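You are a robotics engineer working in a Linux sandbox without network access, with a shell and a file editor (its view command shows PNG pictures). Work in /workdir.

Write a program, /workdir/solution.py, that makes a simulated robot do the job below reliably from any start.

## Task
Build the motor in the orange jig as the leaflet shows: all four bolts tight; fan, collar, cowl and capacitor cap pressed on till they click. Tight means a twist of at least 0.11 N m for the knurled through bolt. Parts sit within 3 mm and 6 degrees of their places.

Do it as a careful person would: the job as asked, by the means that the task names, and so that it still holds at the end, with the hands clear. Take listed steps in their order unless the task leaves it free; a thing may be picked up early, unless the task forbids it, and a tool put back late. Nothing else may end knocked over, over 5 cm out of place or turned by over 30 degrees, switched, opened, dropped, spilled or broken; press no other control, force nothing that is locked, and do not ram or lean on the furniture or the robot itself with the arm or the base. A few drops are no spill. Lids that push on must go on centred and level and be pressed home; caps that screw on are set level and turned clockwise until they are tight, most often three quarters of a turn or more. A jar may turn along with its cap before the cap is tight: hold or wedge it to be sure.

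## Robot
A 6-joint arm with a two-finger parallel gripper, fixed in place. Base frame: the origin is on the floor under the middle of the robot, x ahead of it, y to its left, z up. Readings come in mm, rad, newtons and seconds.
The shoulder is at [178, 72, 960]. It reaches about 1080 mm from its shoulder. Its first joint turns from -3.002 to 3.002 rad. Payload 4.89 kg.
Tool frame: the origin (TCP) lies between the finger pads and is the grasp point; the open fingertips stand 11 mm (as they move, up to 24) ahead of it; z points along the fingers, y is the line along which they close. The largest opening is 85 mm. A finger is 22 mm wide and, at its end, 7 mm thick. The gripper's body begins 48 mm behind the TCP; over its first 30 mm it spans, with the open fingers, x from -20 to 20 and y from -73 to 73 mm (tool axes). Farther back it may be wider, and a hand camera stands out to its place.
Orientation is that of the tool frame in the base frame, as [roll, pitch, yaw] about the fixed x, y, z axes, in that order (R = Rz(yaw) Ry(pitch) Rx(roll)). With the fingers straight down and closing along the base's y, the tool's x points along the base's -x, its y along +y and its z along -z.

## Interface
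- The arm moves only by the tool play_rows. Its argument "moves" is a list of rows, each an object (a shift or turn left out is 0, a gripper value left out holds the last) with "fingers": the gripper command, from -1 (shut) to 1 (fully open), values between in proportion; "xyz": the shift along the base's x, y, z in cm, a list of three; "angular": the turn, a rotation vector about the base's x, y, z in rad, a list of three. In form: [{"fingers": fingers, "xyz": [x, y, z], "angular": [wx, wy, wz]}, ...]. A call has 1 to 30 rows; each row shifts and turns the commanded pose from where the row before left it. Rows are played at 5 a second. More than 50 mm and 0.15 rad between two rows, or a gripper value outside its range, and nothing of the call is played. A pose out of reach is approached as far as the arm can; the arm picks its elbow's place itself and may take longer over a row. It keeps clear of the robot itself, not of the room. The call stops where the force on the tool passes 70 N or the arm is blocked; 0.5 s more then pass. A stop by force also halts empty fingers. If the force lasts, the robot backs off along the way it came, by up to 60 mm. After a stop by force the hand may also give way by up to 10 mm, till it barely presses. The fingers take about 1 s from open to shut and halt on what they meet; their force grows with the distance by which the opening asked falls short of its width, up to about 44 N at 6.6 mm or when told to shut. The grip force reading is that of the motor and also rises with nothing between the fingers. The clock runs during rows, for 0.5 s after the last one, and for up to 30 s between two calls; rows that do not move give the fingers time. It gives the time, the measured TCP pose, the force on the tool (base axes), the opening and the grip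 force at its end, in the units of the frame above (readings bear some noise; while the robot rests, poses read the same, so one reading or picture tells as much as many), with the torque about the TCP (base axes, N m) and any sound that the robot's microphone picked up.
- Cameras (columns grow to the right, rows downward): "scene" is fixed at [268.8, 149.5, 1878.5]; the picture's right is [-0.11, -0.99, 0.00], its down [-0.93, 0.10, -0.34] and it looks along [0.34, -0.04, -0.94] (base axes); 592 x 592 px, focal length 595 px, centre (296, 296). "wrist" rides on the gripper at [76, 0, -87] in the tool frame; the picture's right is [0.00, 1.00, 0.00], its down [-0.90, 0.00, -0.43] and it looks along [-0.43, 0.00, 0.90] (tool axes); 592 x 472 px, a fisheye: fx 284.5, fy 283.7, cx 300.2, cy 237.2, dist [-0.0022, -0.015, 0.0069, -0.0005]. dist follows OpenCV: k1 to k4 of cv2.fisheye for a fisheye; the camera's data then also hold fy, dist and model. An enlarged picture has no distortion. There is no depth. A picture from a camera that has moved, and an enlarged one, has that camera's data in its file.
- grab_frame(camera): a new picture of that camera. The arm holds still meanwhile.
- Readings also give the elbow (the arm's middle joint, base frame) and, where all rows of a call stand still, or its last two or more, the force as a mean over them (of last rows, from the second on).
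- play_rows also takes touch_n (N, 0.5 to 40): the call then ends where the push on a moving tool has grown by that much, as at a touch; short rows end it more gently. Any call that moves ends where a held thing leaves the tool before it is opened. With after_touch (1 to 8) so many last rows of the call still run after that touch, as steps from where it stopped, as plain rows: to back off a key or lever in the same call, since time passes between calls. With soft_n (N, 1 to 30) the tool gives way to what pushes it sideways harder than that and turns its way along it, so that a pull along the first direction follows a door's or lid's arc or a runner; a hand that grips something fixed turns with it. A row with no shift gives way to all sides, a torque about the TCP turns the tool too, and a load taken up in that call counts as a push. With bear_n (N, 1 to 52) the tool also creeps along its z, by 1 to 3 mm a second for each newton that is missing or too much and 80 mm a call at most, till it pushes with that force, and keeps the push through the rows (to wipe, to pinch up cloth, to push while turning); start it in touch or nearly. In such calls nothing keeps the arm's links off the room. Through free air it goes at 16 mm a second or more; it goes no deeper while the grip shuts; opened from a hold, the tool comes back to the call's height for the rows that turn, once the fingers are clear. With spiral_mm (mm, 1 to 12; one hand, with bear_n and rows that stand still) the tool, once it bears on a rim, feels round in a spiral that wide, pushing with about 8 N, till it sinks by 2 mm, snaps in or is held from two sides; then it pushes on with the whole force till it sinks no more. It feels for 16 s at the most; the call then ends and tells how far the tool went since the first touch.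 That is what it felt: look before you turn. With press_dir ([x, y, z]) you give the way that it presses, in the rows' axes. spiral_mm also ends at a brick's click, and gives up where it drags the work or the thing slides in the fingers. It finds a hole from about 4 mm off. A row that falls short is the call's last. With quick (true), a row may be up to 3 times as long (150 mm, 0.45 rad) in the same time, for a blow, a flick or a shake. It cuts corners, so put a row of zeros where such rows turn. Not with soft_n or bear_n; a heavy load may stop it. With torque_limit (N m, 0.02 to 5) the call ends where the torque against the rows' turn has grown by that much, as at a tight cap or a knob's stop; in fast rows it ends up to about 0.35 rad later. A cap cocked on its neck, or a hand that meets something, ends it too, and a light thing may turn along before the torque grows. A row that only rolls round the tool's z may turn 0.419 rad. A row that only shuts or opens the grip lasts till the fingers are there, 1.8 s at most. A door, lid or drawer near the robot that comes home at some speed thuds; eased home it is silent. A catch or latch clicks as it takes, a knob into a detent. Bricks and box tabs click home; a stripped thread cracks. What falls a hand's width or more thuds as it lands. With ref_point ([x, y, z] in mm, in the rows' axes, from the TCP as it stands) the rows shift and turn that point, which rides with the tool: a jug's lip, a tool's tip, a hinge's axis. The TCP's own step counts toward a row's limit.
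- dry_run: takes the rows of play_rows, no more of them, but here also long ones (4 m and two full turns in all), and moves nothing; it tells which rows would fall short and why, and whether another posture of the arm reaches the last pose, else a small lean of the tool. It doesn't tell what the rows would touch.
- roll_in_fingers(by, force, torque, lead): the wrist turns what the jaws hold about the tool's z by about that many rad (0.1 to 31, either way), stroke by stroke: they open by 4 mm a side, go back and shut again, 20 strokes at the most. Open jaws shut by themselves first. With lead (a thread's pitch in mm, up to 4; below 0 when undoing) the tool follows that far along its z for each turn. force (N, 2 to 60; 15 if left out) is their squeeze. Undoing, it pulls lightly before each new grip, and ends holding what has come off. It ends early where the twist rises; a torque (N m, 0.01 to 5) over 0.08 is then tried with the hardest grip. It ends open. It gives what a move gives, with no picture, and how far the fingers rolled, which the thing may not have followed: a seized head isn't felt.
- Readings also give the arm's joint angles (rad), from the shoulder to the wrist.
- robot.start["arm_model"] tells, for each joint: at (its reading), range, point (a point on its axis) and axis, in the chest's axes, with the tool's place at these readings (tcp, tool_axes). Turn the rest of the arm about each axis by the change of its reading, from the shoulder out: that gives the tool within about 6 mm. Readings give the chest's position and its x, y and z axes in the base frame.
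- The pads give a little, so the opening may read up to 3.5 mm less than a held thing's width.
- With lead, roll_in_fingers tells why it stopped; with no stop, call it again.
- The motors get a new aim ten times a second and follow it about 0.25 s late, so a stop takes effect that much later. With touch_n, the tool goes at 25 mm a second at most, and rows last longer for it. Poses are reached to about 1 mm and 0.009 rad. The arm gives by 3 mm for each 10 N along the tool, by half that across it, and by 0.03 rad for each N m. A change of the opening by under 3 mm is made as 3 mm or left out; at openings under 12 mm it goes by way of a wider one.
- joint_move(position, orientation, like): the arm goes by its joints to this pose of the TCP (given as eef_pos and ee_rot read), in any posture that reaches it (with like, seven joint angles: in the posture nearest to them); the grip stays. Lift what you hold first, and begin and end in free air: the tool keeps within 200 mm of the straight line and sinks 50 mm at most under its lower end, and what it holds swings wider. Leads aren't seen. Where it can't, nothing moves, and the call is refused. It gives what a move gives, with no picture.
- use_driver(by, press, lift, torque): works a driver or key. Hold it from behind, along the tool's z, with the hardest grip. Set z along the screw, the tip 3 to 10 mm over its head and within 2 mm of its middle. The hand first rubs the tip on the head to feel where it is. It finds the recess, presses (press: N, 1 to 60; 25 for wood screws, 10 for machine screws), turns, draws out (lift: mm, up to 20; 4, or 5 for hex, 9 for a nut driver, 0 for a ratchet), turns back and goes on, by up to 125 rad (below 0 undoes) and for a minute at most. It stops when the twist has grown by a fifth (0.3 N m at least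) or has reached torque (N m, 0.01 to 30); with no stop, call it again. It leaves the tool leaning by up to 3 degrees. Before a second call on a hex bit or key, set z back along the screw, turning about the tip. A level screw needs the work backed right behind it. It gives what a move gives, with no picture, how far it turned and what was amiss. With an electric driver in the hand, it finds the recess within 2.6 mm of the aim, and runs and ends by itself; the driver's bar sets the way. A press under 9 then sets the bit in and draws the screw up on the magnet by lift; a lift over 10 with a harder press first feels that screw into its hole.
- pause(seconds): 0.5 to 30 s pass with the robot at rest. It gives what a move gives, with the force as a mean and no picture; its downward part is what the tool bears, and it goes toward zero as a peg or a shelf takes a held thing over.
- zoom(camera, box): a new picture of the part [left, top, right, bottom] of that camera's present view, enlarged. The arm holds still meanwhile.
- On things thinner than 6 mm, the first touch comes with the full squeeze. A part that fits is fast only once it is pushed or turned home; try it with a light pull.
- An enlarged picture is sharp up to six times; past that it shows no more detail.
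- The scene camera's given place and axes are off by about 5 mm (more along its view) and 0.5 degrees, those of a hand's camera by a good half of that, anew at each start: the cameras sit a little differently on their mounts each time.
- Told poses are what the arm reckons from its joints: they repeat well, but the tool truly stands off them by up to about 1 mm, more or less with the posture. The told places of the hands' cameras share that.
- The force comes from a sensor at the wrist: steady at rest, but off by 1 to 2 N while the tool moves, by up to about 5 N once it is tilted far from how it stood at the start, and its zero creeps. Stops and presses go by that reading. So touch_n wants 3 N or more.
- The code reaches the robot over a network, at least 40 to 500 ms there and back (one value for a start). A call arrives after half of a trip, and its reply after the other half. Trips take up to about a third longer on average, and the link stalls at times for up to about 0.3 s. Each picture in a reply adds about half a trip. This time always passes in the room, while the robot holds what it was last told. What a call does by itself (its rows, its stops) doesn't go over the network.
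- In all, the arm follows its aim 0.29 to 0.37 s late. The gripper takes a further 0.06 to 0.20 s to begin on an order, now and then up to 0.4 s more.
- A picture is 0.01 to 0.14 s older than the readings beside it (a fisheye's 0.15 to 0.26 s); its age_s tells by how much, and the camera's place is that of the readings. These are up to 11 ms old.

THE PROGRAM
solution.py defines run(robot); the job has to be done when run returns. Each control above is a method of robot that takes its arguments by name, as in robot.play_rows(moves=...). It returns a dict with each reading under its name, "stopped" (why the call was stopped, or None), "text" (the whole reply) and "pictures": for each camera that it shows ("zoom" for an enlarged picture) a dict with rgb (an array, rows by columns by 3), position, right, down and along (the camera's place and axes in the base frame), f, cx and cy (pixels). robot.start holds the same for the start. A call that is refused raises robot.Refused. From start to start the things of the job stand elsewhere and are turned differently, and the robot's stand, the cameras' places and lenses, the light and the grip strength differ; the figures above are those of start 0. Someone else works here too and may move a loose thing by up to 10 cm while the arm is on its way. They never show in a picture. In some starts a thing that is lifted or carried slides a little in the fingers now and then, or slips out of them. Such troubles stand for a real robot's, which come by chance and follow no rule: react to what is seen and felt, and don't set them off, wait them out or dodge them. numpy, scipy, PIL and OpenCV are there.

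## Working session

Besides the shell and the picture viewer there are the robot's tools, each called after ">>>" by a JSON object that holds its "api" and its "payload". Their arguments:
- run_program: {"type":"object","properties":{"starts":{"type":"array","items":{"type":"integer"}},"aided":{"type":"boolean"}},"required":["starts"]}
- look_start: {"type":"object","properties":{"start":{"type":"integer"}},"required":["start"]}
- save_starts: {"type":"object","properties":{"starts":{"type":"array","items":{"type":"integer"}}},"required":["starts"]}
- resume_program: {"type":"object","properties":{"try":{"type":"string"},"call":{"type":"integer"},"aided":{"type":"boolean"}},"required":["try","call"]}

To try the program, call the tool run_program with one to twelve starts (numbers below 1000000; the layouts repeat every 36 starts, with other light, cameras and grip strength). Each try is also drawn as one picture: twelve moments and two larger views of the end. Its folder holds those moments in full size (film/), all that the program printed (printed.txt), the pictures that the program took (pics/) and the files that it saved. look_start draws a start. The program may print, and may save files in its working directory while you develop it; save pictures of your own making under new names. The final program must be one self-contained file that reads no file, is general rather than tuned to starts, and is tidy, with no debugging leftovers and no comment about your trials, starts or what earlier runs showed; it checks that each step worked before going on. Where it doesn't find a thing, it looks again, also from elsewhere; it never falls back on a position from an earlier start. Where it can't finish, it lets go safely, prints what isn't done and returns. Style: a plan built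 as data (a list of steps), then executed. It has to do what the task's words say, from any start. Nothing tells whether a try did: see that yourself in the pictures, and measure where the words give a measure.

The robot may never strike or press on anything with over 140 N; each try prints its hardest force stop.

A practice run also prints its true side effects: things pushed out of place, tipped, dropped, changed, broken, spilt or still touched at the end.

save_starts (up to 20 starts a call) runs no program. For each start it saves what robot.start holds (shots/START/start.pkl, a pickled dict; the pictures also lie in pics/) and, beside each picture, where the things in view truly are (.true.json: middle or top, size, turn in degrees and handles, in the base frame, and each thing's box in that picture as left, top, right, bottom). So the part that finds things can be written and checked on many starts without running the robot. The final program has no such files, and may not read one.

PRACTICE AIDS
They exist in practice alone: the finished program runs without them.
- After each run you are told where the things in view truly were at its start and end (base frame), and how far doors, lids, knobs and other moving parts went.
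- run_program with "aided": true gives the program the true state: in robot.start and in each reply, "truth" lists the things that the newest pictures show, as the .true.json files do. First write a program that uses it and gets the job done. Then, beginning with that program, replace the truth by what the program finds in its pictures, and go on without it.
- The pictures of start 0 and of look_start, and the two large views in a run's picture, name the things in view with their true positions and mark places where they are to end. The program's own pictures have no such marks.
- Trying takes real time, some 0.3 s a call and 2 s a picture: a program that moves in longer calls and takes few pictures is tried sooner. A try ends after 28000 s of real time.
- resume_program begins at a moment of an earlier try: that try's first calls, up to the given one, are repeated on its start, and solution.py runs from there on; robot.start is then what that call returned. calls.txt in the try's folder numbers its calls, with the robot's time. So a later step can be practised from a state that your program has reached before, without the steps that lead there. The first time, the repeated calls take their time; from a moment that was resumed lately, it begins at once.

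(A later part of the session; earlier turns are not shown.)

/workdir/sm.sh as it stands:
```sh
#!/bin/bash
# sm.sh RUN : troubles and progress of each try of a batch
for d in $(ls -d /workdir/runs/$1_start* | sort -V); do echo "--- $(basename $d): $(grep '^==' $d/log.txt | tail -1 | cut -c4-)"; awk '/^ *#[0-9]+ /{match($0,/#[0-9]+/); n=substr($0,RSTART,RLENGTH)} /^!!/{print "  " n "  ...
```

>>> {"api": "run_program", "payload": {"starts": [1,2,4,5,6,7,9,11,13,16], "aided": true}}

```text
start 1: the program ran to its end; ended at 1324 s after 517 calls; force stops 0; side effects: none; picture: runs/029_start1/film.png
truly, at the start (base frame, mm): front end shield middle [312.0, 525.0, 749.0], turned -60.0 degrees; ball bearing middle [347.0, 610.0, 744.0], turned 49.0 degrees; teal motor stator middle [442.0, 708.0, 777.0], turned 55.0 degrees; motor rotor middle [589.0, 352.0, 760.0], turned 115.0 degrees; brass spacer sleeve middle [857.0, 438.0, 749.0], turned 61.0 degrees; ball bearing middle [666.0, 573.0, 744.0], turned 36.0 degrees; red fibre washer middle [738.0, 279.0, 755.0], turned -56.0 degrees; rear end shield middle [182.0, 691.0, 750.0], turned -39.0 degrees; white run capacitor middle [684.0, 189.0, 767.0], turned -62.0 degrees; knurled through bolt middle [711.0, 434.0, 790.0], turned -45.0 degrees; knurled through bolt middle [734.0, 412.0, 790.0], turned -45.0 degrees; knurled through bolt middle [757.0, 389.0, 790.0], turned -45.0 degrees; knurled through bolt middle [779.0, 366.0, 790.0], turned -45.0 degrees; white cooling fan middle [434.0, 360.0, 751.0], turned -45.0 degrees; black fan collar middle [474.0, 426.0, 744.0], turned -10.0 degrees; teal fan cowl middle [309.0, 821.0, 769.0], turned -119.0 degrees
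truly, at the end (base frame, mm): teal motor stator middle [502.0, 515.0, 819.0], turned -45.0 degrees; rear end shield middle [494.0, 523.0, 860.0], turned -45.0 degrees; white run capacitor middle [540.0, 479.0, 818.0], turned 74.0 degrees; knurled through bolt middle [541.0, 523.0, 824.0], turned -17.0 degrees; knurled through bolt middle [494.0, 570.0, 824.0], turned -5.0 degrees; knurled through bolt middle [448.0, 523.0, 824.0], turned 0.0 degrees; knurled through bolt middle [494.0, 477.0, 824.0], turned -48.0 degrees; white cooling fan middle [495.0, 523.0, 884.0], turned -31.0 degrees; teal fan cowl middle [495.0, 523.0, 882.0], turned -135.0 degrees; black capacitor cap middle [540.0, 479.0, 846.0], turned 24.0 degrees; washer rest middle [738.0, 279.0, 747.0], turned -56.0 degrees; motor leaflet middle [695.0, 805.0, 873.0], turned -42.0 degrees
stator: the fingers met something beside the stator
cowl: a part slipped out of the fingers
cowl: the cowl is not where it was
capacitor cap: the cap does not click
capacitor cap: the cap does not click
The motor is built.

start 2: the program ran to its end; ended at 1403 s after 637 calls; force stops 0; side effects: none; picture: runs/029_start2/film.png
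truly, at the start (base frame, mm): front end shield middle [194.0, 552.0, 749.0], turned -23.0 degrees; ball bearing middle [531.0, 398.0, 744.0], turned -77.0 degrees; teal motor stator middle [368.0, 638.0, 777.0], turned -141.0 degrees; motor rotor middle [756.0, 184.0, 760.0], turned 180.0 degrees; brass spacer sleeve middle [309.0, 378.0, 749.0], turned 90.0 degrees; ball bearing middle [784.0, 491.0, 744.0], turned -70.0 degrees; red fibre washer middle [534.0, 228.0, 755.0], turned -58.0 degrees; rear end shield middle [241.0, 732.0, 750.0], turned 76.0 degrees; white run capacitor middle [440.0, 333.0, 767.0], turned 81.0 degrees; knurled through bolt middle [640.0, 434.0, 790.0], turned -45.0 degrees; knurled through bolt middle [663.0, 412.0, 790.0], turned -45.0 degrees; knurled through bolt middle [686.0, 389.0, 790.0], turned -45.0 degrees; knurled through bolt middle [708.0, 367.0, 790.0], turned -45.0 degrees; white cooling fan middle [617.0, 309.0, 751.0], turned 14.0 degrees; black fan collar middle [501.0, 646.0, 744.0], turned -86.0 degrees; teal fan cowl middle [207.0, 937.0, 769.0], turned 51.0 degrees
truly, at the end (base frame, mm): front end shield middle [424.0, 523.0, 783.0], turned -45.0 degrees; ball bearing middle [423.0, 523.0, 791.0], turned -60.0 degrees; teal motor stator middle [432.0, 515.0, 819.0], turned -45.0 degrees; motor rotor middle [638.0, 493.0, 785.0], turned -25.0 degrees; brass spacer sleeve middle [309.0, 378.0, 749.0], turned 90.0 degrees; ball bearing middle [701.0, 163.0, 744.0], turned -55.0 degrees; red fibre washer middle [534.0, 228.0, 755.0], turned -58.0 degrees; rear end shield middle [241.0, 732.0, 750.0], turned 76.0 degrees; white run capacitor middle [440.0, 333.0, 767.0], turned 81.0 degrees; knurled through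 bolt middle [640.0, 434.0, 790.0], turned -45.0 degrees; knurled through bolt middle [663.0, 412.0, 790.0], turned -45.0 degrees; knurled through bolt middle [686.0, 389.0, 790.0], turned -45.0 degrees; knurled through bolt middle [708.0, 367.0, 790.0], turned -45.0 degrees; white cooling fan middle [617.0, 309.0, 751.0], turned 14.0 degrees; black fan collar middle [501.0, 646.0, 744.0], turned -86.0 degrees; teal fan cowl middle [207.0, 937.0, 769.0], turned 51.0 degrees
stator: the fingers met something beside the stator
rotor upright in the rack: the rotor does not stand in the rack
rotor upright in the rack: not to be seen: rotor
rotor upright in the rack: the rotor is not where it was
rotor upright in the rack: not to be seen: rotor
rotor upright in the rack: there is no room to take the rotor
rotor upright in the rack: there is no room to take the rotor
rotor upright in the rack: there is no room to take the rotor
Not done: rotor upright in the rack, rotor, sleeve, rear bearing, washer, rear shield, bolt 1, bolt 2, bolt 3, bolt 4, bolt 1 tight, bolt 3 tight, bolt 2 tight, bolt 4 tight, fan, collar, cowl, capacitor, capacitor cap, hands clear

start 4: the program ran to its end; ended at 442 s after 309 calls; force stops 0; side effects: none; picture: runs/029_start4/film.png
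truly, at the start (base frame, mm): front end shield middle [358.0, 458.0, 749.0], turned 20.0 degrees; ball bearing middle [702.0, 530.0, 744.0], turned -140.0 degrees; teal motor stator middle [371.0, 734.0, 777.0], turned 151.0 degrees; motor rotor middle [591.0, 585.0, 760.0], turned -52.0 degrees; brass spacer sleeve middle [835.0, 381.0, 749.0], turned 102.0 degrees; ball bearing middle [476.0, 388.0, 744.0], turned 152.0 degrees; red fibre washer middle [714.0, 298.0, 755.0], turned -79.0 degrees; rear end shield middle [156.0, 676.0, 750.0], turned -73.0 degrees; white run capacitor middle [675.0, 380.0, 767.0], turned -177.0 degrees; knurled through bolt middle [711.0, 434.0, 790.0], turned -45.0 degrees; knurled through bolt middle [734.0, 412.0, 790.0], turned -45.0 degrees; knurled through bolt middle [757.0, 389.0, 790.0], turned -45.0 degrees; knurled through bolt middle [779.0, 366.0, 790.0], turned -45.0 degrees; white cooling fan middle [448.0, 614.0, 751.0], turned -127.0 degrees; black fan collar middle [570.0, 292.0, 744.0], turned -14.0 degrees; teal fan cowl middle [266.0, 861.0, 769.0], turned 131.0 degrees
truly, at the end (base frame, mm): front end shield middle [495.0, 523.0, 783.0], turned 45.0 degrees; ball bearing middle [601.0, 417.0, 744.0], turned -140.0 degrees; teal motor stator middle [503.0, 515.0, 819.0], turned -45.0 degrees; motor rotor middle [653.0, 141.0, 760.0], turned -92.0 degrees; brass spacer sleeve middle [835.0, 381.0, 749.0], turned 102.0 degrees; ball bearing middle [495.0, 523.0, 791.0], turned 167.0 degrees; red fibre washer middle [714.0, 298.0, 755.0], turned -79.0 degrees; rear end shield middle [156.0, 676.0, 750.0], turned -73.0 degrees; white run capacitor middle [675.0, 380.0, 767.0], turned -177.0 degrees;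 knurled through bolt middle [711.0, 434.0, 790.0], turned -45.0 degrees; knurled through bolt middle [734.0, 412.0, 790.0], turned -45.0 degrees; knurled through bolt middle [757.0, 389.0, 790.0], turned -45.0 degrees; knurled through bolt middle [779.0, 366.0, 790.0], turned -45.0 degrees; white cooling fan middle [304.0, 587.0, 751.0], turned -112.0 degrees; black fan collar middle [570.0, 292.0, 744.0], turned -14.0 degrees; teal fan cowl middle [266.0, 861.0, 769.0], turned 131.0 degrees
room in the jig: there is no room to take the rotor
rotor upright in the rack: there is no room to take the rotor
rotor upright in the rack: there is no room to take the rotor
rotor upright in the rack: the rotor is not where it was
rotor upright in the rack: there is no room to take the rotor
rotor upright in the rack: there is no room to take the rotor
rotor upright in the rack: there is no room to take the rotor
rotor upright in the rack: there is no room to take the rotor
Not done: rotor upright in the rack, rotor, sleeve, rear bearing, washer, rear shield, bolt 1, bolt 2, bolt 3, bolt 4, bolt 1 tight, bolt 3 tight, bolt 2 tight, bolt 4 tight, fan, collar, cowl, capacitor, capacitor cap, hands clear

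start 5: the program ran to its end; ended at 1074 s after 411 calls; force stops 0; side effects: none; picture: runs/029_start5/film.png
truly, at the start (base frame, mm): front end shield middle [372.0, 898.0, 749.0], turned -150.0 degrees; ball bearing middle [782.0, 375.0, 744.0], turned 31.0 degrees; teal motor stator middle [406.0, 706.0, 777.0], turned 88.0 degrees; motor rotor middle [891.0, 337.0, 760.0], turned -26.0 degrees; brass spacer sleeve middle [565.0, 459.0, 749.0], turned 133.0 degrees; ball bearing middle [750.0, 276.0, 744.0], turned 103.0 degrees; red fibre washer middle [703.0, 231.0, 755.0], turned -41.0 degrees; rear end shield middle [426.0, 506.0, 750.0], turned 134.0 degrees; white run capacitor middle [712.0, 423.0, 767.0], turned 147.0 degrees; knurled through bolt middle [747.0, 470.0, 790.0], turned -45.0 degrees; knurled through bolt middle [769.0, 447.0, 790.0], turned -45.0 degrees; knurled through bolt middle [792.0, 424.0, 790.0], turned -45.0 degrees; knurled through bolt middle [815.0, 402.0, 790.0], turned -45.0 degrees; white cooling fan middle [625.0, 354.0, 751.0], turned 164.0 degrees; black fan collar middle [669.0, 652.0, 744.0], turned -33.0 degrees; teal fan cowl middle [218.0, 776.0, 769.0], turned -109.0 degrees
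truly, at the end (base frame, mm): front end shield middle [530.0, 559.0, 783.0], turned -135.0 degrees; teal motor stator middle [538.0, 551.0, 819.0], turned -45.0 degrees; rear end shield middle [530.0, 560.0, 860.0], turned 135.0 degrees; white run capacitor middle [575.0, 514.0, 818.0], turned -108.0 degrees; knurled through bolt middle [484.0, 559.0, 824.0], turned 0.0 degrees; white cooling fan middle [530.0, 559.0, 884.0], turned -167.0 degrees; teal fan cowl middle [530.0, 560.0, 882.0], turned -135.0 degrees; black capacitor cap middle [575.0, 514.0, 846.0], turned -133.0 degrees; motor leaflet middle [726.0, 804.0, 873.0], turned -40.0 degrees; washer rest middle [703.0, 231.0, 747.0], turned -41.0 degrees
The motor is built.

start 6: the program ran to its end; ended at 494 s after 335 calls; force stops 0; side effects: none; picture: runs/029_start6/film.png
truly, at the start (base frame, mm): front end shield middle [212.0, 623.0, 749.0], turned -120.0 degrees; ball bearing middle [538.0, 416.0, 744.0], turned -101.0 degrees; teal motor stator middle [460.0, 667.0, 777.0], turned -75.0 degrees; motor rotor middle [485.0, 505.0, 766.0], turned -35.0 degrees; brass spacer sleeve middle [703.0, 152.0, 749.0], turned 98.0 degrees; ball bearing middle [598.0, 473.0, 744.0], turned 0.0 degrees; red fibre washer middle [653.0, 185.0, 755.0], turned -60.0 degrees; rear end shield middle [181.0, 879.0, 750.0], turned -136.0 degrees; white run capacitor middle [678.0, 409.0, 767.0], turned 16.0 degrees; knurled through bolt middle [711.0, 434.0, 790.0], turned -45.0 degrees; knurled through bolt middle [734.0, 412.0, 790.0], turned -45.0 degrees; knurled through bolt middle [757.0, 389.0, 790.0], turned -45.0 degrees; knurled through bolt middle [779.0, 366.0, 790.0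], turned -45.0 degrees; white cooling fan middle [646.0, 318.0, 751.0], turned 29.0 degrees; black fan collar middle [583.0, 624.0, 744.0], turned 48.0 degrees; teal fan cowl middle [313.0, 746.0, 769.0], turned -21.0 degrees
truly, at the end (base frame, mm): front end shield middle [495.0, 523.0, 783.0], turned -135.0 degrees; ball bearing middle [474.0, 332.0, 744.0], turned -102.0 degrees; teal motor stator middle [487.0, 531.0, 819.0], turned 135.0 degrees; motor rotor middle [256.0, 535.0, 760.0], turned -36.0 degrees; brass spacer sleeve middle [703.0, 152.0, 749.0], turned 98.0 degrees; ball bearing middle [495.0, 524.0, 791.0], turned 15.0 degrees; red fibre washer middle [653.0, 185.0, 755.0], turned -60.0 degrees; rear end shield middle [181.0, 879.0, 750.0], turned -136.0 degrees; white run capacitor middle [678.0, 409.0, 767.0], turned 16.0 degrees; knurled through bolt middle [711.0, 434.0, 790.0], turned -45.0 degrees; knurled through bolt middle [734.0, 412.0, 790.0], turned -45.0 degrees; knurled through bolt middle [757.0, 389.0, 790.0], turned -45.0 degrees; knurled through bolt middle [779.0, 366.0, 790.0], turned -45.0 degrees; white cooling fan middle [646.0, 318.0, 751.0], turned 29.0 degrees; black fan collar middle [70.0, 734.0, 744.0], turned 78.0 degrees; teal fan cowl middle [313.0, 746.0, 769.0], turned -21.0 degrees
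room in the jig: there is no room to take the rotor
rotor upright in the rack: the rotor is not where it was
rotor upright in the rack: there is no room to take the rotor
rotor upright in the rack: there is no room to take the rotor
rotor upright in the rack: there is no room to take the rotor
rotor upright in the rack: there is no room to take the rotor
rotor upright in the rack: there is no room to take the rotor
rotor upright in the rack: there is no room to take the rotor
Not done: rotor upright in the rack, rotor, sleeve, rear bearing, washer, rear shield, bolt 1, bolt 2, bolt 3, bolt 4, bolt 1 tight, bolt 3 tight, bolt 2 tight, bolt 4 tight, fan, collar, cowl, capacitor, capacitor cap, hands clear

start 7: the program ran to its end; ended at 1138 s after 407 calls; force stops 0; side effects: none; picture: runs/029_start7/film.png
truly, at the start (base frame, mm): front end shield middle [307.0, 594.0, 749.0], turned 12.0 degrees; ball bearing middle [651.0, 260.0, 744.0], turned 85.0 degrees; teal motor stator middle [376.0, 745.0, 777.0], turned 96.0 degrees; motor rotor middle [605.0, 654.0, 760.0], turned -162.0 degrees; brass spacer sleeve middle [769.0, 504.0, 749.0], turned 168.0 degrees; ball bearing middle [688.0, 548.0, 744.0], turned 100.0 degrees; red fibre washer middle [539.0, 243.0, 755.0], turned -57.0 degrees; rear end shield middle [164.0, 728.0, 750.0], turned -19.0 degrees; white run capacitor middle [657.0, 604.0, 767.0], turned 129.0 degrees; knurled through bolt middle [676.0, 470.0, 790.0], turned -45.0 degrees; knurled through bolt middle [699.0, 447.0, 790.0], turned -45.0 degrees; knurled through bolt middle [721.0, 424.0, 790.0], turned -45.0 degrees; knurled through bolt middle [744.0, 402.0, 790.0], turned -45.0 degrees; white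 cooling fan middle [766.0, 305.0, 751.0], turned 5.0 degrees; black fan collar middle [515.0, 623.0, 744.0], turned -107.0 degrees; teal fan cowl middle [314.0, 943.0, 769.0], turned -152.0 degrees
truly, at the end (base frame, mm): front end shield middle [460.0, 559.0, 783.0], turned 45.0 degrees; teal motor stator middle [468.0, 551.0, 819.0], turned -45.0 degrees; rear end shield middle [460.0, 559.0, 860.0], turned -45.0 degrees; knurled through bolt middle [413.0, 559.0, 824.0], turned -1.0 degrees; knurled through bolt middle [460.0, 512.0, 824.0], turned -33.0 degrees; white cooling fan middle [460.0, 559.0, 884.0], turned 34.0 degrees; teal fan cowl middle [460.0, 559.0, 882.0], turned -135.0 degrees; black capacitor cap middle [505.0, 515.0, 846.0], turned -8.0 degrees; motor leaflet middle [691.0, 774.0, 873.0], turned -48.0 degrees; washer rest middle [539.0, 243.0, 747.0], turned -57.0 degrees
bolt 3 tight: the bolt's head is not down on the shield
The motor is built.

start 9: the program ran to its end; ended at 1396 s after 560 calls; force stops 1, the hardest at 82 N; side effects: none; picture: runs/029_start9/film.png
truly, at the start (base frame, mm): front end shield middle [496.0, -344.0, 749.0], turned 7.0 degrees; ball bearing middle [452.0, -830.0, 744.0], turned 41.0 degrees; teal motor stator middle [644.0, -367.0, 777.0], turned 47.0 degrees; motor rotor middle [325.0, -500.0, 760.0], turned 21.0 degrees; brass spacer sleeve middle [296.0, -599.0, 749.0], turned 80.0 degrees; ball bearing middle [523.0, -726.0, 744.0], turned 169.0 degrees; red fibre washer middle [184.0, -682.0, 755.0], turned -161.0 degrees; rear end shield middle [726.0, -207.0, 750.0], turned -136.0 degrees; white run capacitor middle [261.0, -563.0, 767.0], turned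 32.0 degrees; knurled through bolt middle [399.0, -747.0, 790.0], turned -135.0 degrees; knurled through bolt middle [376.0, -769.0, 790.0], turned -135.0 degrees; knurled through bolt middle [354.0, -792.0, 790.0], turned -135.0 degrees; knurled through bolt middle [331.0, -815.0, 790.0], turned -135.0 degrees; white cooling fan middle [202.0, -854.0, 751.0], turned -82.0 degrees; black fan collar middle [589.0, -615.0, 744.0], turned 65.0 degrees; teal fan cowl middle [867.0, -316.0, 769.0], turned -98.0 degrees
truly, at the end (base frame, mm): front end shield middle [488.0, -530.0, 783.0], turned -45.0 degrees; teal motor stator middle [480.0, -538.0, 819.0], turned -135.0 degrees; rear end shield middle [488.0, -529.0, 860.0], turned -135.0 degrees; white run capacitor middle [443.0, -574.0, 818.0], turned 165.0 degrees; knurled through bolt middle [535.0, -530.0, 824.0], turned -107.0 degrees; white cooling fan middle [488.0, -530.0, 884.0], turned -52.0 degrees; teal fan cowl middle [488.0, -529.0, 882.0], turned -135.0 degrees; black capacitor cap middle [443.0, -575.0, 848.0], turned 77.0 degrees; washer rest middle [184.0, -682.0, 747.0], turned -161.0 degrees; motor leaflet middle [730.0, -765.0, 873.0], turned -135.0 degrees
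rear shield: the rear shield is not where it was
capacitor cap: the arm was stopped on its way: stopped in row 12: the force on the tool passed its limit at 82 N (the readings are from after the stop); the commanded pose is now the measured one
capacitor cap: the cap does not click
capacitor cap: the cap does not click
capacitor cap: the cap does not click
capacitor cap: the cap does not click
capacitor cap: the cap does not click
capacitor cap: the cap does not click
Not done: capacitor cap, hands clear

start 11: the program ran to its end; ended at 1135 s after 457 calls; force stops 0; side effects: none; picture: runs/029_start11/film.png
truly, at the start (base frame, mm): front end shield middle [343.0, 434.0, 749.0], turned 138.0 degrees; ball bearing middle [602.0, 446.0, 744.0], turned -52.0 degrees; teal motor stator middle [384.0, 652.0, 777.0], turned 165.0 degrees; motor rotor middle [830.0, 204.0, 760.0], turned 156.0 degrees; brass spacer sleeve middle [725.0, 445.0, 749.0], turned -13.0 degrees; ball bearing middle [494.0, 265.0, 744.0], turned -58.0 degrees; red fibre washer middle [541.0, 171.0, 755.0], turned -49.0 degrees; rear end shield middle [148.0, 683.0, 750.0], turned -151.0 degrees; white run capacitor middle [802.0, 324.0, 767.0], turned -115.0 degrees; knurled through bolt middle [711.0, 363.0, 790.0], turned -45.0 degrees; knurled through bolt middle [734.0, 341.0, 790.0], turned -45.0 degrees; knurled through bolt middle [757.0, 318.0, 790.0], turned -45.0 degrees; knurled through bolt middle [779.0, 296.0, 790.0], turned -45.0 degrees; white cooling fan middle [629.0, 294.0, 751.0], turned 165.0 degrees; black fan collar middle [758.0, 402.0, 744.0], turned -143.0 degrees; teal fan cowl middle [327.0, 862.0, 769.0], turned -114.0 degrees
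truly, at the end (base frame, mm): front end shield middle [495.0, 453.0, 783.0], turned 136.0 degrees; teal motor stator middle [503.0, 445.0, 819.0], turned -45.0 degrees; rear end shield middle [495.0, 453.0, 860.0], turned 135.0 degrees; white run capacitor middle [540.0, 408.0, 818.0], turned -31.0 degrees; white cooling fan middle [495.0, 453.0, 884.0], turned -180.0 degrees; teal fan cowl middle [495.0, 453.0, 882.0], turned -135.0 degrees; black capacitor cap middle [540.0, 408.0, 846.0], turned -1.0 degrees; washer rest middle [541.0, 171.0, 747.0], turned -49.0 degrees; motor leaflet middle [730.0, 647.0, 873.0], turned -47.0 degrees
front shield: a part slipped out of the fingers
stator: the stator is not where it was
The motor is built.

start 13: the program ran to its end; ended at 483 s after 300 calls; force stops 0; side effects: none; picture: runs/029_start13/film.png
truly, at the start (base frame, mm): front end shield middle [279.0, 656.0, 749.0], turned 31.0 degrees; ball bearing middle [530.0, 703.0, 744.0], turned 93.0 degrees; teal motor stator middle [367.0, 856.0, 777.0], turned 130.0 degrees; motor rotor middle [508.0, 583.0, 767.0], turned -161.0 degrees; brass spacer sleeve middle [483.0, 479.0, 749.0], turned -41.0 degrees; ball bearing middle [665.0, 656.0, 744.0], turned 155.0 degrees; red fibre washer middle [641.0, 412.0, 755.0], turned -49.0 degrees; rear end shield middle [152.0, 749.0, 750.0], turned -11.0 degrees; white run capacitor middle [432.0, 428.0, 767.0], turned 60.0 degrees; knurled through bolt middle [676.0, 540.0, 790.0], turned -45.0 degrees; knurled through bolt middle [699.0, 518.0, 790.0], turned -45.0 degrees; knurled through bolt middle [721.0, 495.0, 790.0], turned -45.0 degrees; knurled through bolt middle [744.0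, 472.0, 790.0], turned -45.0 degrees; white cooling fan middle [757.0, 341.0, 751.0], turned 141.0 degrees; black fan collar middle [749.0, 561.0, 744.0], turned 162.0 degrees; teal fan cowl middle [187.0, 983.0, 769.0], turned 116.0 degrees
truly, at the end (base frame, mm): front end shield middle [279.0, 656.0, 749.0], turned 31.0 degrees; ball bearing middle [375.0, 502.0, 744.0], turned 91.0 degrees; teal motor stator middle [367.0, 856.0, 777.0], turned 130.0 degrees; motor rotor middle [508.0, 583.0, 767.0], turned -161.0 degrees; brass spacer sleeve middle [630.0, 248.0, 749.0], turned -56.0 degrees; ball bearing middle [524.0, 396.0, 744.0], turned 139.0 degrees; red fibre washer middle [641.0, 412.0, 755.0], turned -49.0 degrees; rear end shield middle [152.0, 749.0, 750.0], turned -11.0 degrees; white run capacitor middle [432.0, 428.0, 767.0], turned 60.0 degrees; knurled through bolt middle [676.0, 540.0, 790.0], turned -45.0 degrees; knurled through bolt middle [699.0, 518.0, 790.0], turned -45.0 degrees; knurled through bolt middle [721.0, 495.0, 790.0], turned -45.0 degrees; knurled through bolt middle [744.0, 472.0, 790.0], turned -45.0 degrees; white cooling fan middle [757.0, 341.0, 751.0], turned 141.0 degrees; black fan collar middle [749.0, 561.0, 744.0], turned 162.0 degrees; teal fan cowl middle [187.0, 983.0, 769.0], turned 116.0 degrees
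room in the jig: there is no room to take the rotor
room in the jig: there is no room to take the rotor
room in the jig: there is no room to take the rotor
room in the jig: there is no room to take the rotor
room in the jig: there is no room to take the rotor
room in the jig: there is no room to take the rotor
room in the jig: there is no room to take the rotor
Not done: room in the jig, front shield, front bearing, stator, rotor upright in the rack, rotor, sleeve, rear bearing, washer, rear shield, bolt 1, bolt 2, bolt 3, bolt 4, bolt 1 tight, bolt 3 tight, bolt 2 tight, bolt 4 tight, fan, collar, cowl, capacitor, capacitor cap, hands clear

start 16: the program ran to its end; ended at 1405 s after 551 calls; force stops 0; side effects: none; picture: runs/029_start16/film.png
truly, at the start (base frame, mm): front end shield middle [462.0, 486.0, 749.0], turned -75.0 degrees; ball bearing middle [702.0, 582.0, 744.0], turned -109.0 degrees; teal motor stator middle [516.0, 740.0, 777.0], turned -46.0 degrees; motor rotor middle [969.0, 492.0, 760.0], turned -12.0 degrees; brass spacer sleeve middle [830.0, 362.0, 749.0], turned 140.0 degrees; ball bearing middle [669.0, 304.0, 744.0], turned -118.0 degrees; red fibre washer middle [749.0, 267.0, 755.0], turned -74.0 degrees; rear end shield middle [305.0, 709.0, 750.0], turned -60.0 degrees; white run capacitor middle [718.0, 378.0, 767.0], turned 87.0 degrees; knurled through bolt middle [817.0, 470.0, 790.0], turned -45.0 degrees; knurled through bolt middle [840.0, 447.0, 790.0], turned -45.0 degrees; knurled through bolt middle [863.0, 424.0, 790.0], turned -45.0 degrees; knurled through bolt middle [885.0, 402.0, 790.0], turned -45.0 degrees; white cooling fan middle [651.0, 430.0, 751.0], turned 141.0 degrees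; black fan collar middle [696.0, 496.0, 744.0], turned -104.0 degrees; teal fan cowl middle [367.0, 850.0, 769.0], turned 34.0 degrees
truly, at the end (base frame, mm): front end shield middle [601.0, 558.0, 783.0], turned -45.0 degrees; teal motor stator middle [609.0, 551.0, 819.0], turned -45.0 degrees; rear end shield middle [601.0, 558.0, 860.0], turned -45.0 degrees; white run capacitor middle [646.0, 514.0, 818.0], turned -153.0 degrees; knurled through bolt middle [554.0, 558.0, 824.0], turned -2.0 degrees; white cooling fan middle [601.0, 559.0, 884.0], turned 141.0 degrees; teal fan cowl middle [601.0, 558.0, 882.0], turned 45.0 degrees; black capacitor cap middle [646.0, 514.0, 846.0], turned 8.0 degrees; motor leaflet middle [805.0, 785.0, 873.0], turned -43.0 degrees; washer rest middle [749.0, 267.0, 747.0], turned -74.0 degrees
rotor upright in the rack: the rotor is not seen in the fingers
rotor upright in the rack: the rotor is not seen in the fingers
rotor upright in the rack: the rotor did not stay where it was put
capacitor cap: the cap does not click
capacitor cap: the cap does not click
The motor is built.
```

```bash
cd /workdir && ./sm.sh 029; tail -80 /tmp/mem.log | awk '{print $2}' | sort -n | tail -1
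```

```text
--- 029_start1: hands clear at call 516, clock 1320.5, real 3271, cpu 64
1   #132 stator: the fingers met something beside the stator
1   #410 cowl: a part slipped out of the fingers
1   #413 cowl: the cowl is not where it was
2   #477 capacitor cap: the cap does not click
1   #517 The motor is built.
--- 029_start2: rotor upright in the rack at call 156, clock 264.8, real 305, cpu 44
1   #135 stator: the fingers met something beside the stator
1   #223 rotor upright in the rack: the rotor does not stand in the rack
1   #327 rotor upright in the rack: not to be seen: rotor
1   #422 rotor upright in the rack: the rotor is not where it was
1   #527 rotor upright in the rack: not to be seen: rotor
3   #630 rotor upright in the rack: there is no room to take the rotor
1   #637 Not done: rotor upright in the rack, rotor, sleeve, rear bearing, washer, rear shield, bolt 1, bolt 2, bolt 3,
--- 029_start4: rotor upright in the rack at call 172, clock 216.6, real 253, cpu 31
1   #126 room in the jig: there is no room to take the rotor
2   #192 rotor upright in the rack: there is no room to take the rotor
1   #220 rotor upright in the rack: the rotor is not where it was
4   #254 rotor upright in the rack: there is no room to take the rotor
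1   #309 Not done: rotor upright in the rack, rotor, sleeve, rear bearing, washer, rear shield, bolt 1, bolt 2, bolt 3,
--- 029_start5: hands clear at call 410, clock 1071.9, real 2874, cpu 48
1   #411 The motor is built.
--- 029_start6: rotor upright in the rack at call 206, clock 275.9, real 323, cpu 45
1   #159 room in the jig: there is no room to take the rotor
1   #212 rotor upright in the rack: the rotor is not where it was
6   #240 rotor upright in the rack: there is no room to take the rotor
1   #335 Not done: rotor upright in the rack, rotor, sleeve, rear bearing, washer, rear shield, bolt 1, bolt 2, bolt 3,
--- 029_start7: hands clear at call 406, clock 1134.9, real 2865, cpu 48
1   #275 bolt 3 tight: the bolt's head is not down on the shield
1   #407 The motor is built.
--- 029_start9: capacitor cap at call 408, clock 1125.0, real 2743, cpu 57
1   #210 rear shield: the rear shield is not where it was
1   #425 capacitor cap: the arm was stopped on its way: stopped in row 12: the force on the tool passed its limit at 82
6   #447 capacitor cap: the cap does not click
1   #560 Not done: capacitor cap, hands clear
--- 029_start11: hands clear at call 456, clock 1132.2, real 2977, cpu 54
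1   #88 front shield: a part slipped out of the fingers
1   #133 stator: the stator is not where it was
1   #457 The motor is built.
--- 029_start13: room in the jig at call 134, clock 227.6, real 312, cpu 98
7   #185 room in the jig: there is no room to take the rotor
1   #300 Not done: room in the jig, front shield, front bearing, stator, rotor upright in the rack, rotor, sleeve, rear
--- 029_start16: hands clear at call 550, clock 1402.6, real 3282, cpu 81
2   #116 rotor upright in the rack: the rotor is not seen in the fingers
1   #186 rotor upright in the rack: the rotor did not stay where it was put
2   #504 capacitor cap: the cap does not click
1   #551 The motor is built.
1890
```

View /workdir/runs/029_start5/film.png

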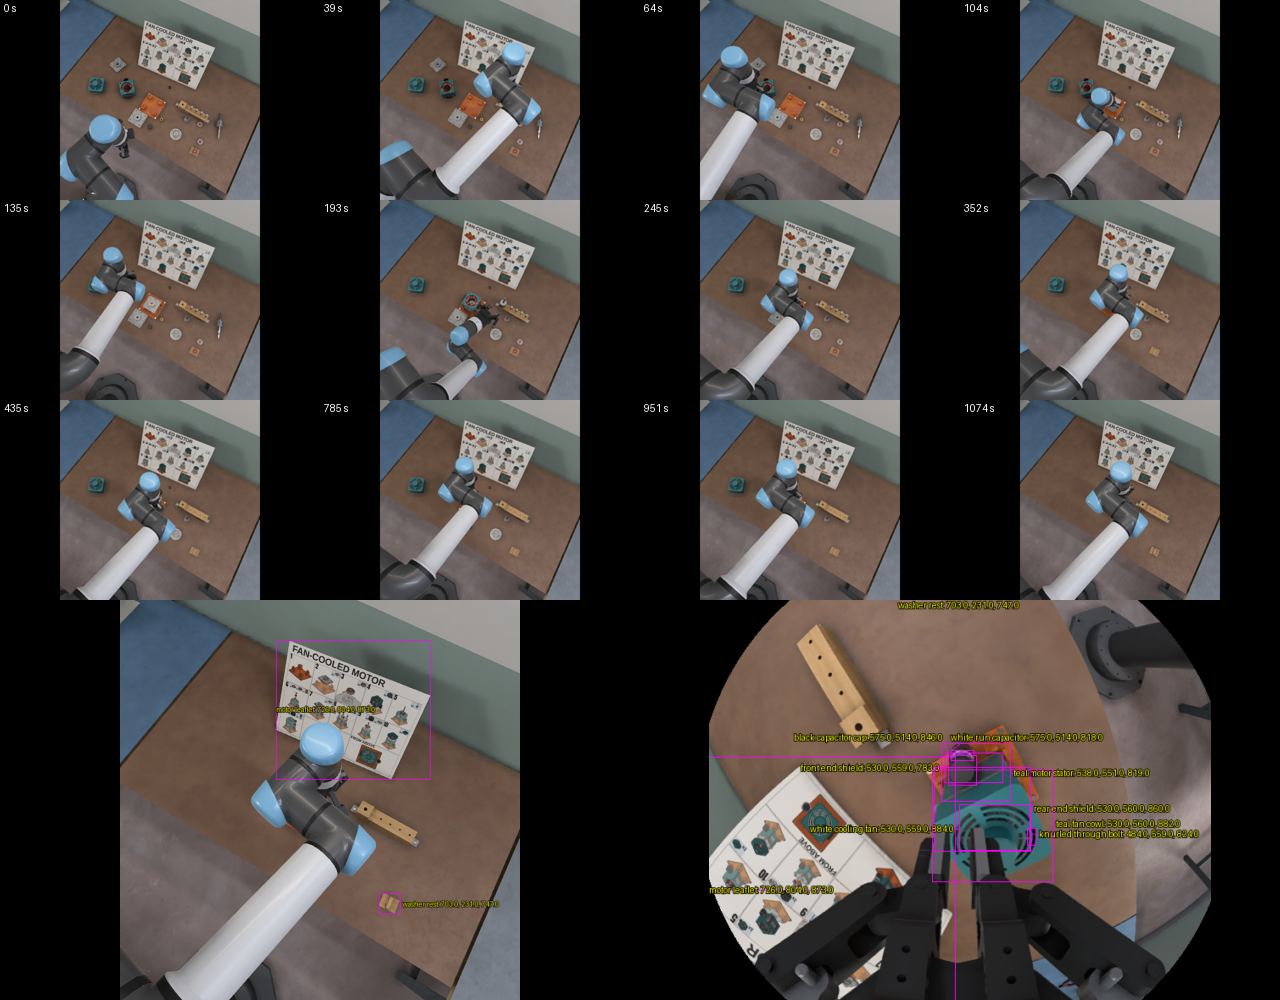

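```bash
cd /workdir/runs && for s in 5 7 11; do echo "--- $s"; sed -n '/^== capacitor cap/,$p' 029_start$s/log.txt | grep -E 'grasp|lowered|touched|pressed|FINAL|locate|!!|heard' | cut -c1-200 | tail -9; done; echo "--- 1"; sed -n '/^== capacitor cap/,$p' 029_start1/log.txt | grep -E 'grasp|lowered|touched|pressed|FINAL|locate|!!|heard' | cut -c1-200
```

```text
--- 5
   lowered 7.06 [0.17 0.03] [0.9 0.8 0.4]
   #403 locate cap: moved [0.15 0.01 6.87] [-0.3 -0.4  0. ] share 0.78 at [575.4 513.9 100.4] 
   touched 6.91
   pressed 13 6.41 [ 1.4  0.9 13.6]
      #407 1070s play_ {'bear_n': 21} [575.4 514.6 877.5] F [0.4, 0.4, 21.0] w 10.8 {'heard': 'snap'} 
   pressed 21 5.01 [ 0.4  0.4 21. ]
   #410 locate cap: moved [0.17 0.15 5.48] [-0.4 -0.1 -0. ] share 0.77 at [575.4 514.1  99. ] 
   FINAL [0.17 0.15 5.48]
!! The motor is built.
--- 7
   #388 locate cap: moved [-0.19 -0.04  0.01] [-0.   0.1  0. ] share 0.92 at [560.  493.    0.1] 
   lowered 6.86 [0.02 0.59] [-0.2 -0.6  0.8]
   #399 locate cap: moved [-0.23 -0.12  7.05] [0.2 0.1 0. ] share 0.72 at [504.6 513.3 100.6] 
   touched 7.55
      #403 1132s play_ {'bear_n': 13} [505.2 513.7 877.9] F [-1.6, -1.1, 12.1] w 10.4 {'heard': 'snap'} 
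   pressed 13 6.05 [-1.6 -1.1 12.1]
   #406 locate cap: moved [-0.07  0.28  5.59] [-0.1 -0.1  0. ] share 0.82 at [504.8 513.7  99.1] 
   FINAL [-0.07  0.28  5.59]
!! The motor is built.
--- 11
   lowered 7.06 [ 0.28 -0.03] [-0.1 -0.3  0.6]
   #449 locate cap: moved [ 0.55 -0.18  7.41] [-0.5 -0.4  0. ] share 0.77 at [539.6 408.  100.9] 
   touched 7.1
   pressed 13 6.7 [-0.5 -0.4 12.9]
      #453 1130s play_ {'bear_n': 21} [539.7 408.2 877.2] F [-0.8, -0.9, 19.8] w 11.2 {'heard': 'snap'} 
   pressed 21 5.6 [-0.8 -0.9 19.8]
   #456 locate cap: moved [0.62 0.3  5.77] [-0.3 -0.2  0. ] share 0.85 at [539.7 408.4  99.3] 
   FINAL [0.62 0.3  5.77]
!! The motor is built.
--- 1
   grasp cap 0 -4.5 27
   #457 locate cap: moved [0.51 0.38 0.07] [-0.  0. -0.] share 0.93 at [529.8 412.2   0.1] 
   #459 locate cap: moved [-0.12 -0.05 -0.2 ] [-0.1  0.   0. ] share 0.80 at [529.7 412.1  -0.1] 
   lowered 7.12 [0.35 0.38] [ 1.3 -0.6  0.8]
   #470 locate cap: moved [0.24 0.18 6.87] [-0.3 -0.4 -0. ] share 0.87 at [540.4 477.8 100.4] 
   touched 14.97
!! capacitor cap: the cap does not click
   grasp cap 0 4.5 27
   #480 locate cap: moved [-0.05 -0.19 -0.2 ] [0. 0. 0.] share 0.84 at [540.4 477.7 100.2] 
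   lowered 6.56 [-0.11 -0.1 ] [ 1.1 -0.7  1.6]
   #492 locate cap: moved [-0.11  0.18  6.45] [0.6 0.1 0. ] share 0.72 at [540.1 477.8  99.9] 
   touched 15.77
!! capacitor cap: the cap does not click
   grasp cap 0 4.5 27
   #502 locate cap: moved [ 0.06 -0.26 -0.06] [-0.  0.  0.] share 0.88 at [540.1 477.6  99.9] 
      #512 1318s play_ {'touch_n': 6} [543.8 474.1 865.5] F [0.2, -0.3, -0.5] w 26.4 {'heard': 'snap', 'stopped in row 8': "the force on the tool changed by as much as was asked; the commanded pose no
   lowered 5.75 [0.  0.1] [ 0.2 -0.3 -0.5]
   #515 locate cap: moved [-0.03  0.38  4.96] [0.4 0.3 0. ] share 0.72 at [540.2 478.   98.5] 
   #516 locate cap: moved [-0.14  0.44  5.37] [0.1 0.2 0. ] share 0.74 at [540.  478.1  98.9] 
   FINAL [-0.14  0.44  5.37]
!! The motor is built.
```

```bash
cd /workdir/runs && echo "--- 9"; sed -n '/^== capacitor cap/,$p' 029_start9/log.txt | cut -c1-210 | head -75
```

```text
--- 9
== capacitor cap at call 408, clock 1125.0, real 2743, cpu 57
   grasp cap 0.25 0 27
      #409 1131s play_  [ 287.9 -664.7  832.2] F [-1.1, 0.3, 0.1] w 37.3  
   #410 locate cap: moved [ 0.17 -0.7  -0.15] [ 0.1 -0.   0. ] share 0.81 at [ 292.8 -683.8   -0.2] 
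      #411 1133s play_  [ 291.  -676.2  788. ] F [-1.6, 0.0, 0.3] w 37.3  
   #412 locate cap: moved [ 0.03 -0.02 -0.16] [0.1 0.  0. ] share 0.73 at [ 292.8 -683.8   -0.3] 
      #413 1135s play_ {'touch_n': 7} [ 292.5 -681.1  768.6] F [-1.4, -0.3, -0.4] w 37.3  
      #414 1137s play_  [ 292.3 -681.   768.9] F [-1.2, -0.3, 0.1] w 26.7  
      #415 1138s play_  [ 292.2 -681.2  782.9] F [-1.8, -0.6, -0.9] w 26.7  
   #416 hold-loose cap: moved [-0.23  0.56  0.64] [ 0.3 -0.2 -0.4] share 0.79 at [ 292.6 -683.4   14.3] 
   #416 hold-loose cap: moved [-0.05 -0.23  0.2 ] [-2.8 -0.7 -0.1] share 0.43 at [ 292.8 -684.2   13.9] 
   #416 hold-loose cap: moved [ 0.05 -0.44 -0.  ] [-6.8 -2.4 -0.4] share 0.45 at [ 292.8 -684.4   13.7] 
   #416 hold-loose cap: moved [ 0.59 -2.74 -1.64] [-10.9  -3.   -0.2] share 0.36 at [ 293.4 -686.7   12. ] 
   #416 hold cap: moved [-0.23  0.56  0.64] [ 0.3 -0.2 -0.4] share 0.79 at [ 292.6 -683.4   14.3] 
      #417 1144s play_  [ 440.  -576.7  888.8] F [-0.3, 0.0, 0.1] w 26.7  
   #418 hold-loose cap: moved [-0.21 -0.15  0.19] [-0.1  0.   0. ] share 0.65 at [ 441.6 -575.3  120.4] 
   #418 hold-loose cap: moved [ 2.04  2.07 -1.75] [ 2.6 -2.6  0.1] share 0.44 at [ 443.8 -573.1  118.5] 
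   #418 hold-loose cap: moved [ 0.54  0.56 -0.44] [ 5.2 -5.3  0.1] share 0.43 at [ 442.3 -574.6  119.8] 
   #418 hold-loose cap: moved [ 3.4   3.47 -3.17] [ 8.  -8.   0.1] share 0.33 at [ 445.2 -571.7  117. ] 
   #418 hold cap: moved [-0.07 -0.02  0.04] [-0.  0.  0.] share 0.70 at [ 441.7 -575.2  120.3] 
      #419 1146s play_  [ 440.  -577.   881.6] F [-0.8, -0.5, 0.5] w 26.7  
      #420 1148s play_ {'touch_n': 6} [ 440.4 -576.9  869.3] F [-0.3, -0.6, 1.2] w 26.7 {'stopped in row 7': "the force on the tool changed by as much as was asked; the commanded pose now lies on the row's line
   lowered 7.26 [-0.09 -0.13] [-0.3 -0.6  1.2]
      #421 1150s play_  [ 440.4 -576.9  869.3] F [-0.5, -0.8, 0.4] w 36.3  
      #422 1151s play_  [ 432.3 -584.9  912.6] F [-0.2, -0.4, -0.5] w 37.0  
   #423 locate cap: moved [-0.19 -0.22  7.53] [-0.3  0.3 -0. ] share 0.79 at [ 442.  -575.5  101. ] 
      #424 1159s play_  [ 440.7 -576.2  946.8] F [-1.3, -0.3, -0.1] w 10.9  
      #425 1162s play_  [ 443.  -574.1  908.2] F [-1.1, 0.9, 2.3] w 10.9 {'stops so far': '1, the hardest at 82 N', 'stopped in row 12': 'the force on the tool passed its limit at 82 N (the readings are from af
!! capacitor cap: the arm was stopped on its way: stopped in row 12: the force on the tool passed its limit at 82 N (the readings are from after the stop); the commanded pose is now the measured one
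      #426 1164s play_  [ 443.8 -574.3  940.2] F [-1.5, -0.3, 0.1] w 10.9 {'stops so far': '1, the hardest at 82 N'} 
   grasp cap 0 4.5 27
      #427 1169s play_  [ 439.4 -578.9  932.2] F [-1.1, -0.5, 0.0] w 36.3 {'stops so far': '1, the hardest at 82 N'} 
   #428 locate cap: moved [ 0.48  0.58 -0.37] [ 0. -0.  0.] share 0.78 at [ 442.5 -574.9  100.7] 
      #429 1171s play_  [ 439.1 -577.7  887. ] F [-0.9, -0.3, -0.3] w 36.3 {'stops so far': '1, the hardest at 82 N'} 
      #430 1173s play_ {'touch_n': 7} [ 439.2 -577.6  868.3] F [-1.1, -0.7, 0.5] w 36.3 {'stops so far': '1, the hardest at 82 N'} 
      #431 1174s play_  [ 439.1 -577.5  868.4] F [-1.5, -0.9, 0.2] w 26.7 {'stops so far': '1, the hardest at 82 N'} 
      #432 1176s play_  [ 439.2 -577.6  895. ] F [-0.9, -0.6, -0.7] w 26.7 {'stops so far': '1, the hardest at 82 N'} 
   #433 hold cap: moved [-0.29 -0.13 -0.27] [ 0.1 -0.1  0. ] share 0.82 at [ 441.9 -574.8  127. ] 
      #434 1179s play_  [ 440.1 -577.8  888.4] F [-0.5, -0.4, -0.3] w 26.7 {'stops so far': '1, the hardest at 82 N'} 
   #435 hold-loose cap: moved [ 0.05  0.01 -0.01] [ 0.2 -0.3 -0. ] share 0.74 at [ 442.9 -574.7  120.4] 
   #435 hold-loose cap: moved [0.08 0.04 0.02] [ 0.3 -0.4 -0. ] share 0.76 at [ 442.9 -574.7  120.4] 
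   #435 hold-loose cap: moved [ 0.03 -0.01 -0.04] [ 0.2 -0.2  0. ] share 0.76 at [ 442.9 -574.8  120.4] 
   #435 hold-loose cap: moved [-1.08 -1.14 -1.94] [ 7.9 -8.1 -0.2] share 0.44 at [ 441.7 -575.9  118.5] 
   #435 hold cap: moved [-0.   -0.04 -0.06] [ 0.  -0.1 -0. ] share 0.74 at [ 442.8 -574.8  120.3] 
      #436 1181s play_  [ 439.2 -578.6  880.8] F [-1.2, -0.6, 0.2] w 26.7 {'stops so far': '1, the hardest at 82 N'} 
      #437 1183s play_ {'touch_n': 6} [ 439.2 -578.6  868.4] F [-1.5, -0.5, 0.8] w 26.7 {'stops so far': '1, the hardest at 82 N', 'stopped in row 7': "the force on the tool changed by as much as was asked; the
   lowered 6.85 [-0.28 -0.34] [-1.5 -0.5  0.8]
      #438 1184s play_  [ 439.2 -578.5  868.4] F [-1.1, -0.6, -0.4] w 36.3 {'stops so far': '1, the hardest at 82 N'} 
      #439 1186s play_  [ 439.3 -578.5  913. ] F [-0.9, -0.8, -0.7] w 36.3 {'stops so far': '1, the hardest at 82 N'} 
   #440 locate cap: moved [-0.06 -0.13  6.95] [ 0.2 -0.3 -0. ] share 0.74 at [ 442.2 -575.4  100.4] 
      #441 1191s play_  [ 441.6 -576.5  890.3] F [-3.2, -2.8, 2.1] w 10.6 {'stops so far': '1, the hardest at 82 N'} 
      #442 1193s play_  [ 441.7 -576.2  890.3] F [-4.7, -4.3, 2.2] w 9.9 {'stops so far': '1, the hardest at 82 N'} 
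      #443 1194s play_  [ 441.7 -576.1  890.3] F [-4.6, -5.5, 1.7] w 9.9 {'stops so far': '1, the hardest at 82 N'} 
      #444 1196s play_  [ 442.1 -575.7  890.7] F [-6.6, -7.9, 2.2] w 9.9 {'stops so far': '1, the hardest at 82 N'} 
      #445 1197s play_ {'touch_n': 5} [ 441.3 -576.   885.8] F [-2.2, -1.9, -1.5] w 10.6 {'stops so far': '1, the hardest at 82 N', 'stopped in row 4': "the force on the tool changed by as much as was asked; th
   touched 13.56
      #446 1198s play_  [ 442.1 -575.2  906.9] F [-0.7, -0.2, -0.6] w 10.6 {'stops so far': '1, the hardest at 82 N'} 
      #447 1200s play_  [ 441.6 -575.   931.8] F [-0.9, -0.9, -0.7] w 10.6 {'stops so far': '1, the hardest at 82 N'} 
!! capacitor cap: the cap does not click
      #448 1202s play_  [ 441.8 -575.7  961.9] F [-0.8, -0.2, -0.8] w 10.6 {'stops so far': '1, the hardest at 82 N'} 
   grasp cap 0 4.5 27
      #449 1208s play_  [ 439.2 -578.6  931.3] F [-1.2, -0.2, -0.1] w 36.3 {'stops so far': '1, the hardest at 82 N'} 
   #450 locate cap: moved [-0.18  0.28 -0.18] [-0. -0. -0.] share 0.86 at [ 442.  -575.1  100.3] 
      #451 1209s play_  [ 438.2 -578.8  887.6] F [-0.5, -0.5, 0.0] w 36.3 {'stops so far': '1, the hardest at 82 N'} 
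      #452 1211s play_ {'touch_n': 7} [ 438.2 -578.5  867.7] F [-0.9, -0.6, -0.1] w 36.3 {'stops so far': '1, the hardest at 82 N'} 
      #453 1213s play_  [ 438.3 -578.5  867.7] F [-0.9, -1.1, -0.2] w 26.7 {'stops so far': '1, the hardest at 82 N'} 
      #454 1214s play_  [ 438.3 -578.4  894.3] F [-0.6, -0.8, -0.6] w 26.7 {'stops so far': '1, the hardest at 82 N'} 
   #455 hold cap: moved [ 0.01  0.17 -0.11] [-0.1 -0.   0. ] share 0.98 at [ 441.8 -574.6  126.8] 
      #456 1217s play_  [ 439.3 -579.   887.9] F [-1.3, -0.9, 0.1] w 26.7 {'stops so far': '1, the hardest at 82 N'} 
   #457 hold-loose cap: moved [-0.04 -0.09 -0.08] [-0.1 -0.1  0. ] share 0.82 at [ 442.8 -575.6  120.3] 
   #457 hold-loose cap: moved [-0.06 -0.11 -0.11] [-0.1 -0.   0. ] share 0.84 at [ 442.7 -575.6  120.2] 
   #457 hold-loose cap: moved [-0.01 -0.06 -0.04] [-0.  -0.2 -0. ] share 0.82 at [ 442.8 -575.6  120.3] 
   #457 hold-loose cap: moved [-0.11 -0.16 -0.16] [-0.2  0.1  0.1] share 0.78 at [ 442.7 -575.7  120.2] 
   #457 hold cap: moved [-0.03 -0.06 -0.05] [-0.  -0.1  0. ] share 0.80 at [ 442.8 -575.6  120.3] 
      #458 1219s play_  [ 438.1 -578.7  880.2] F [-0.6, -0.5, -0.2] w 26.7 {'stops so far': '1, the hardest at 82 N'} 
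```

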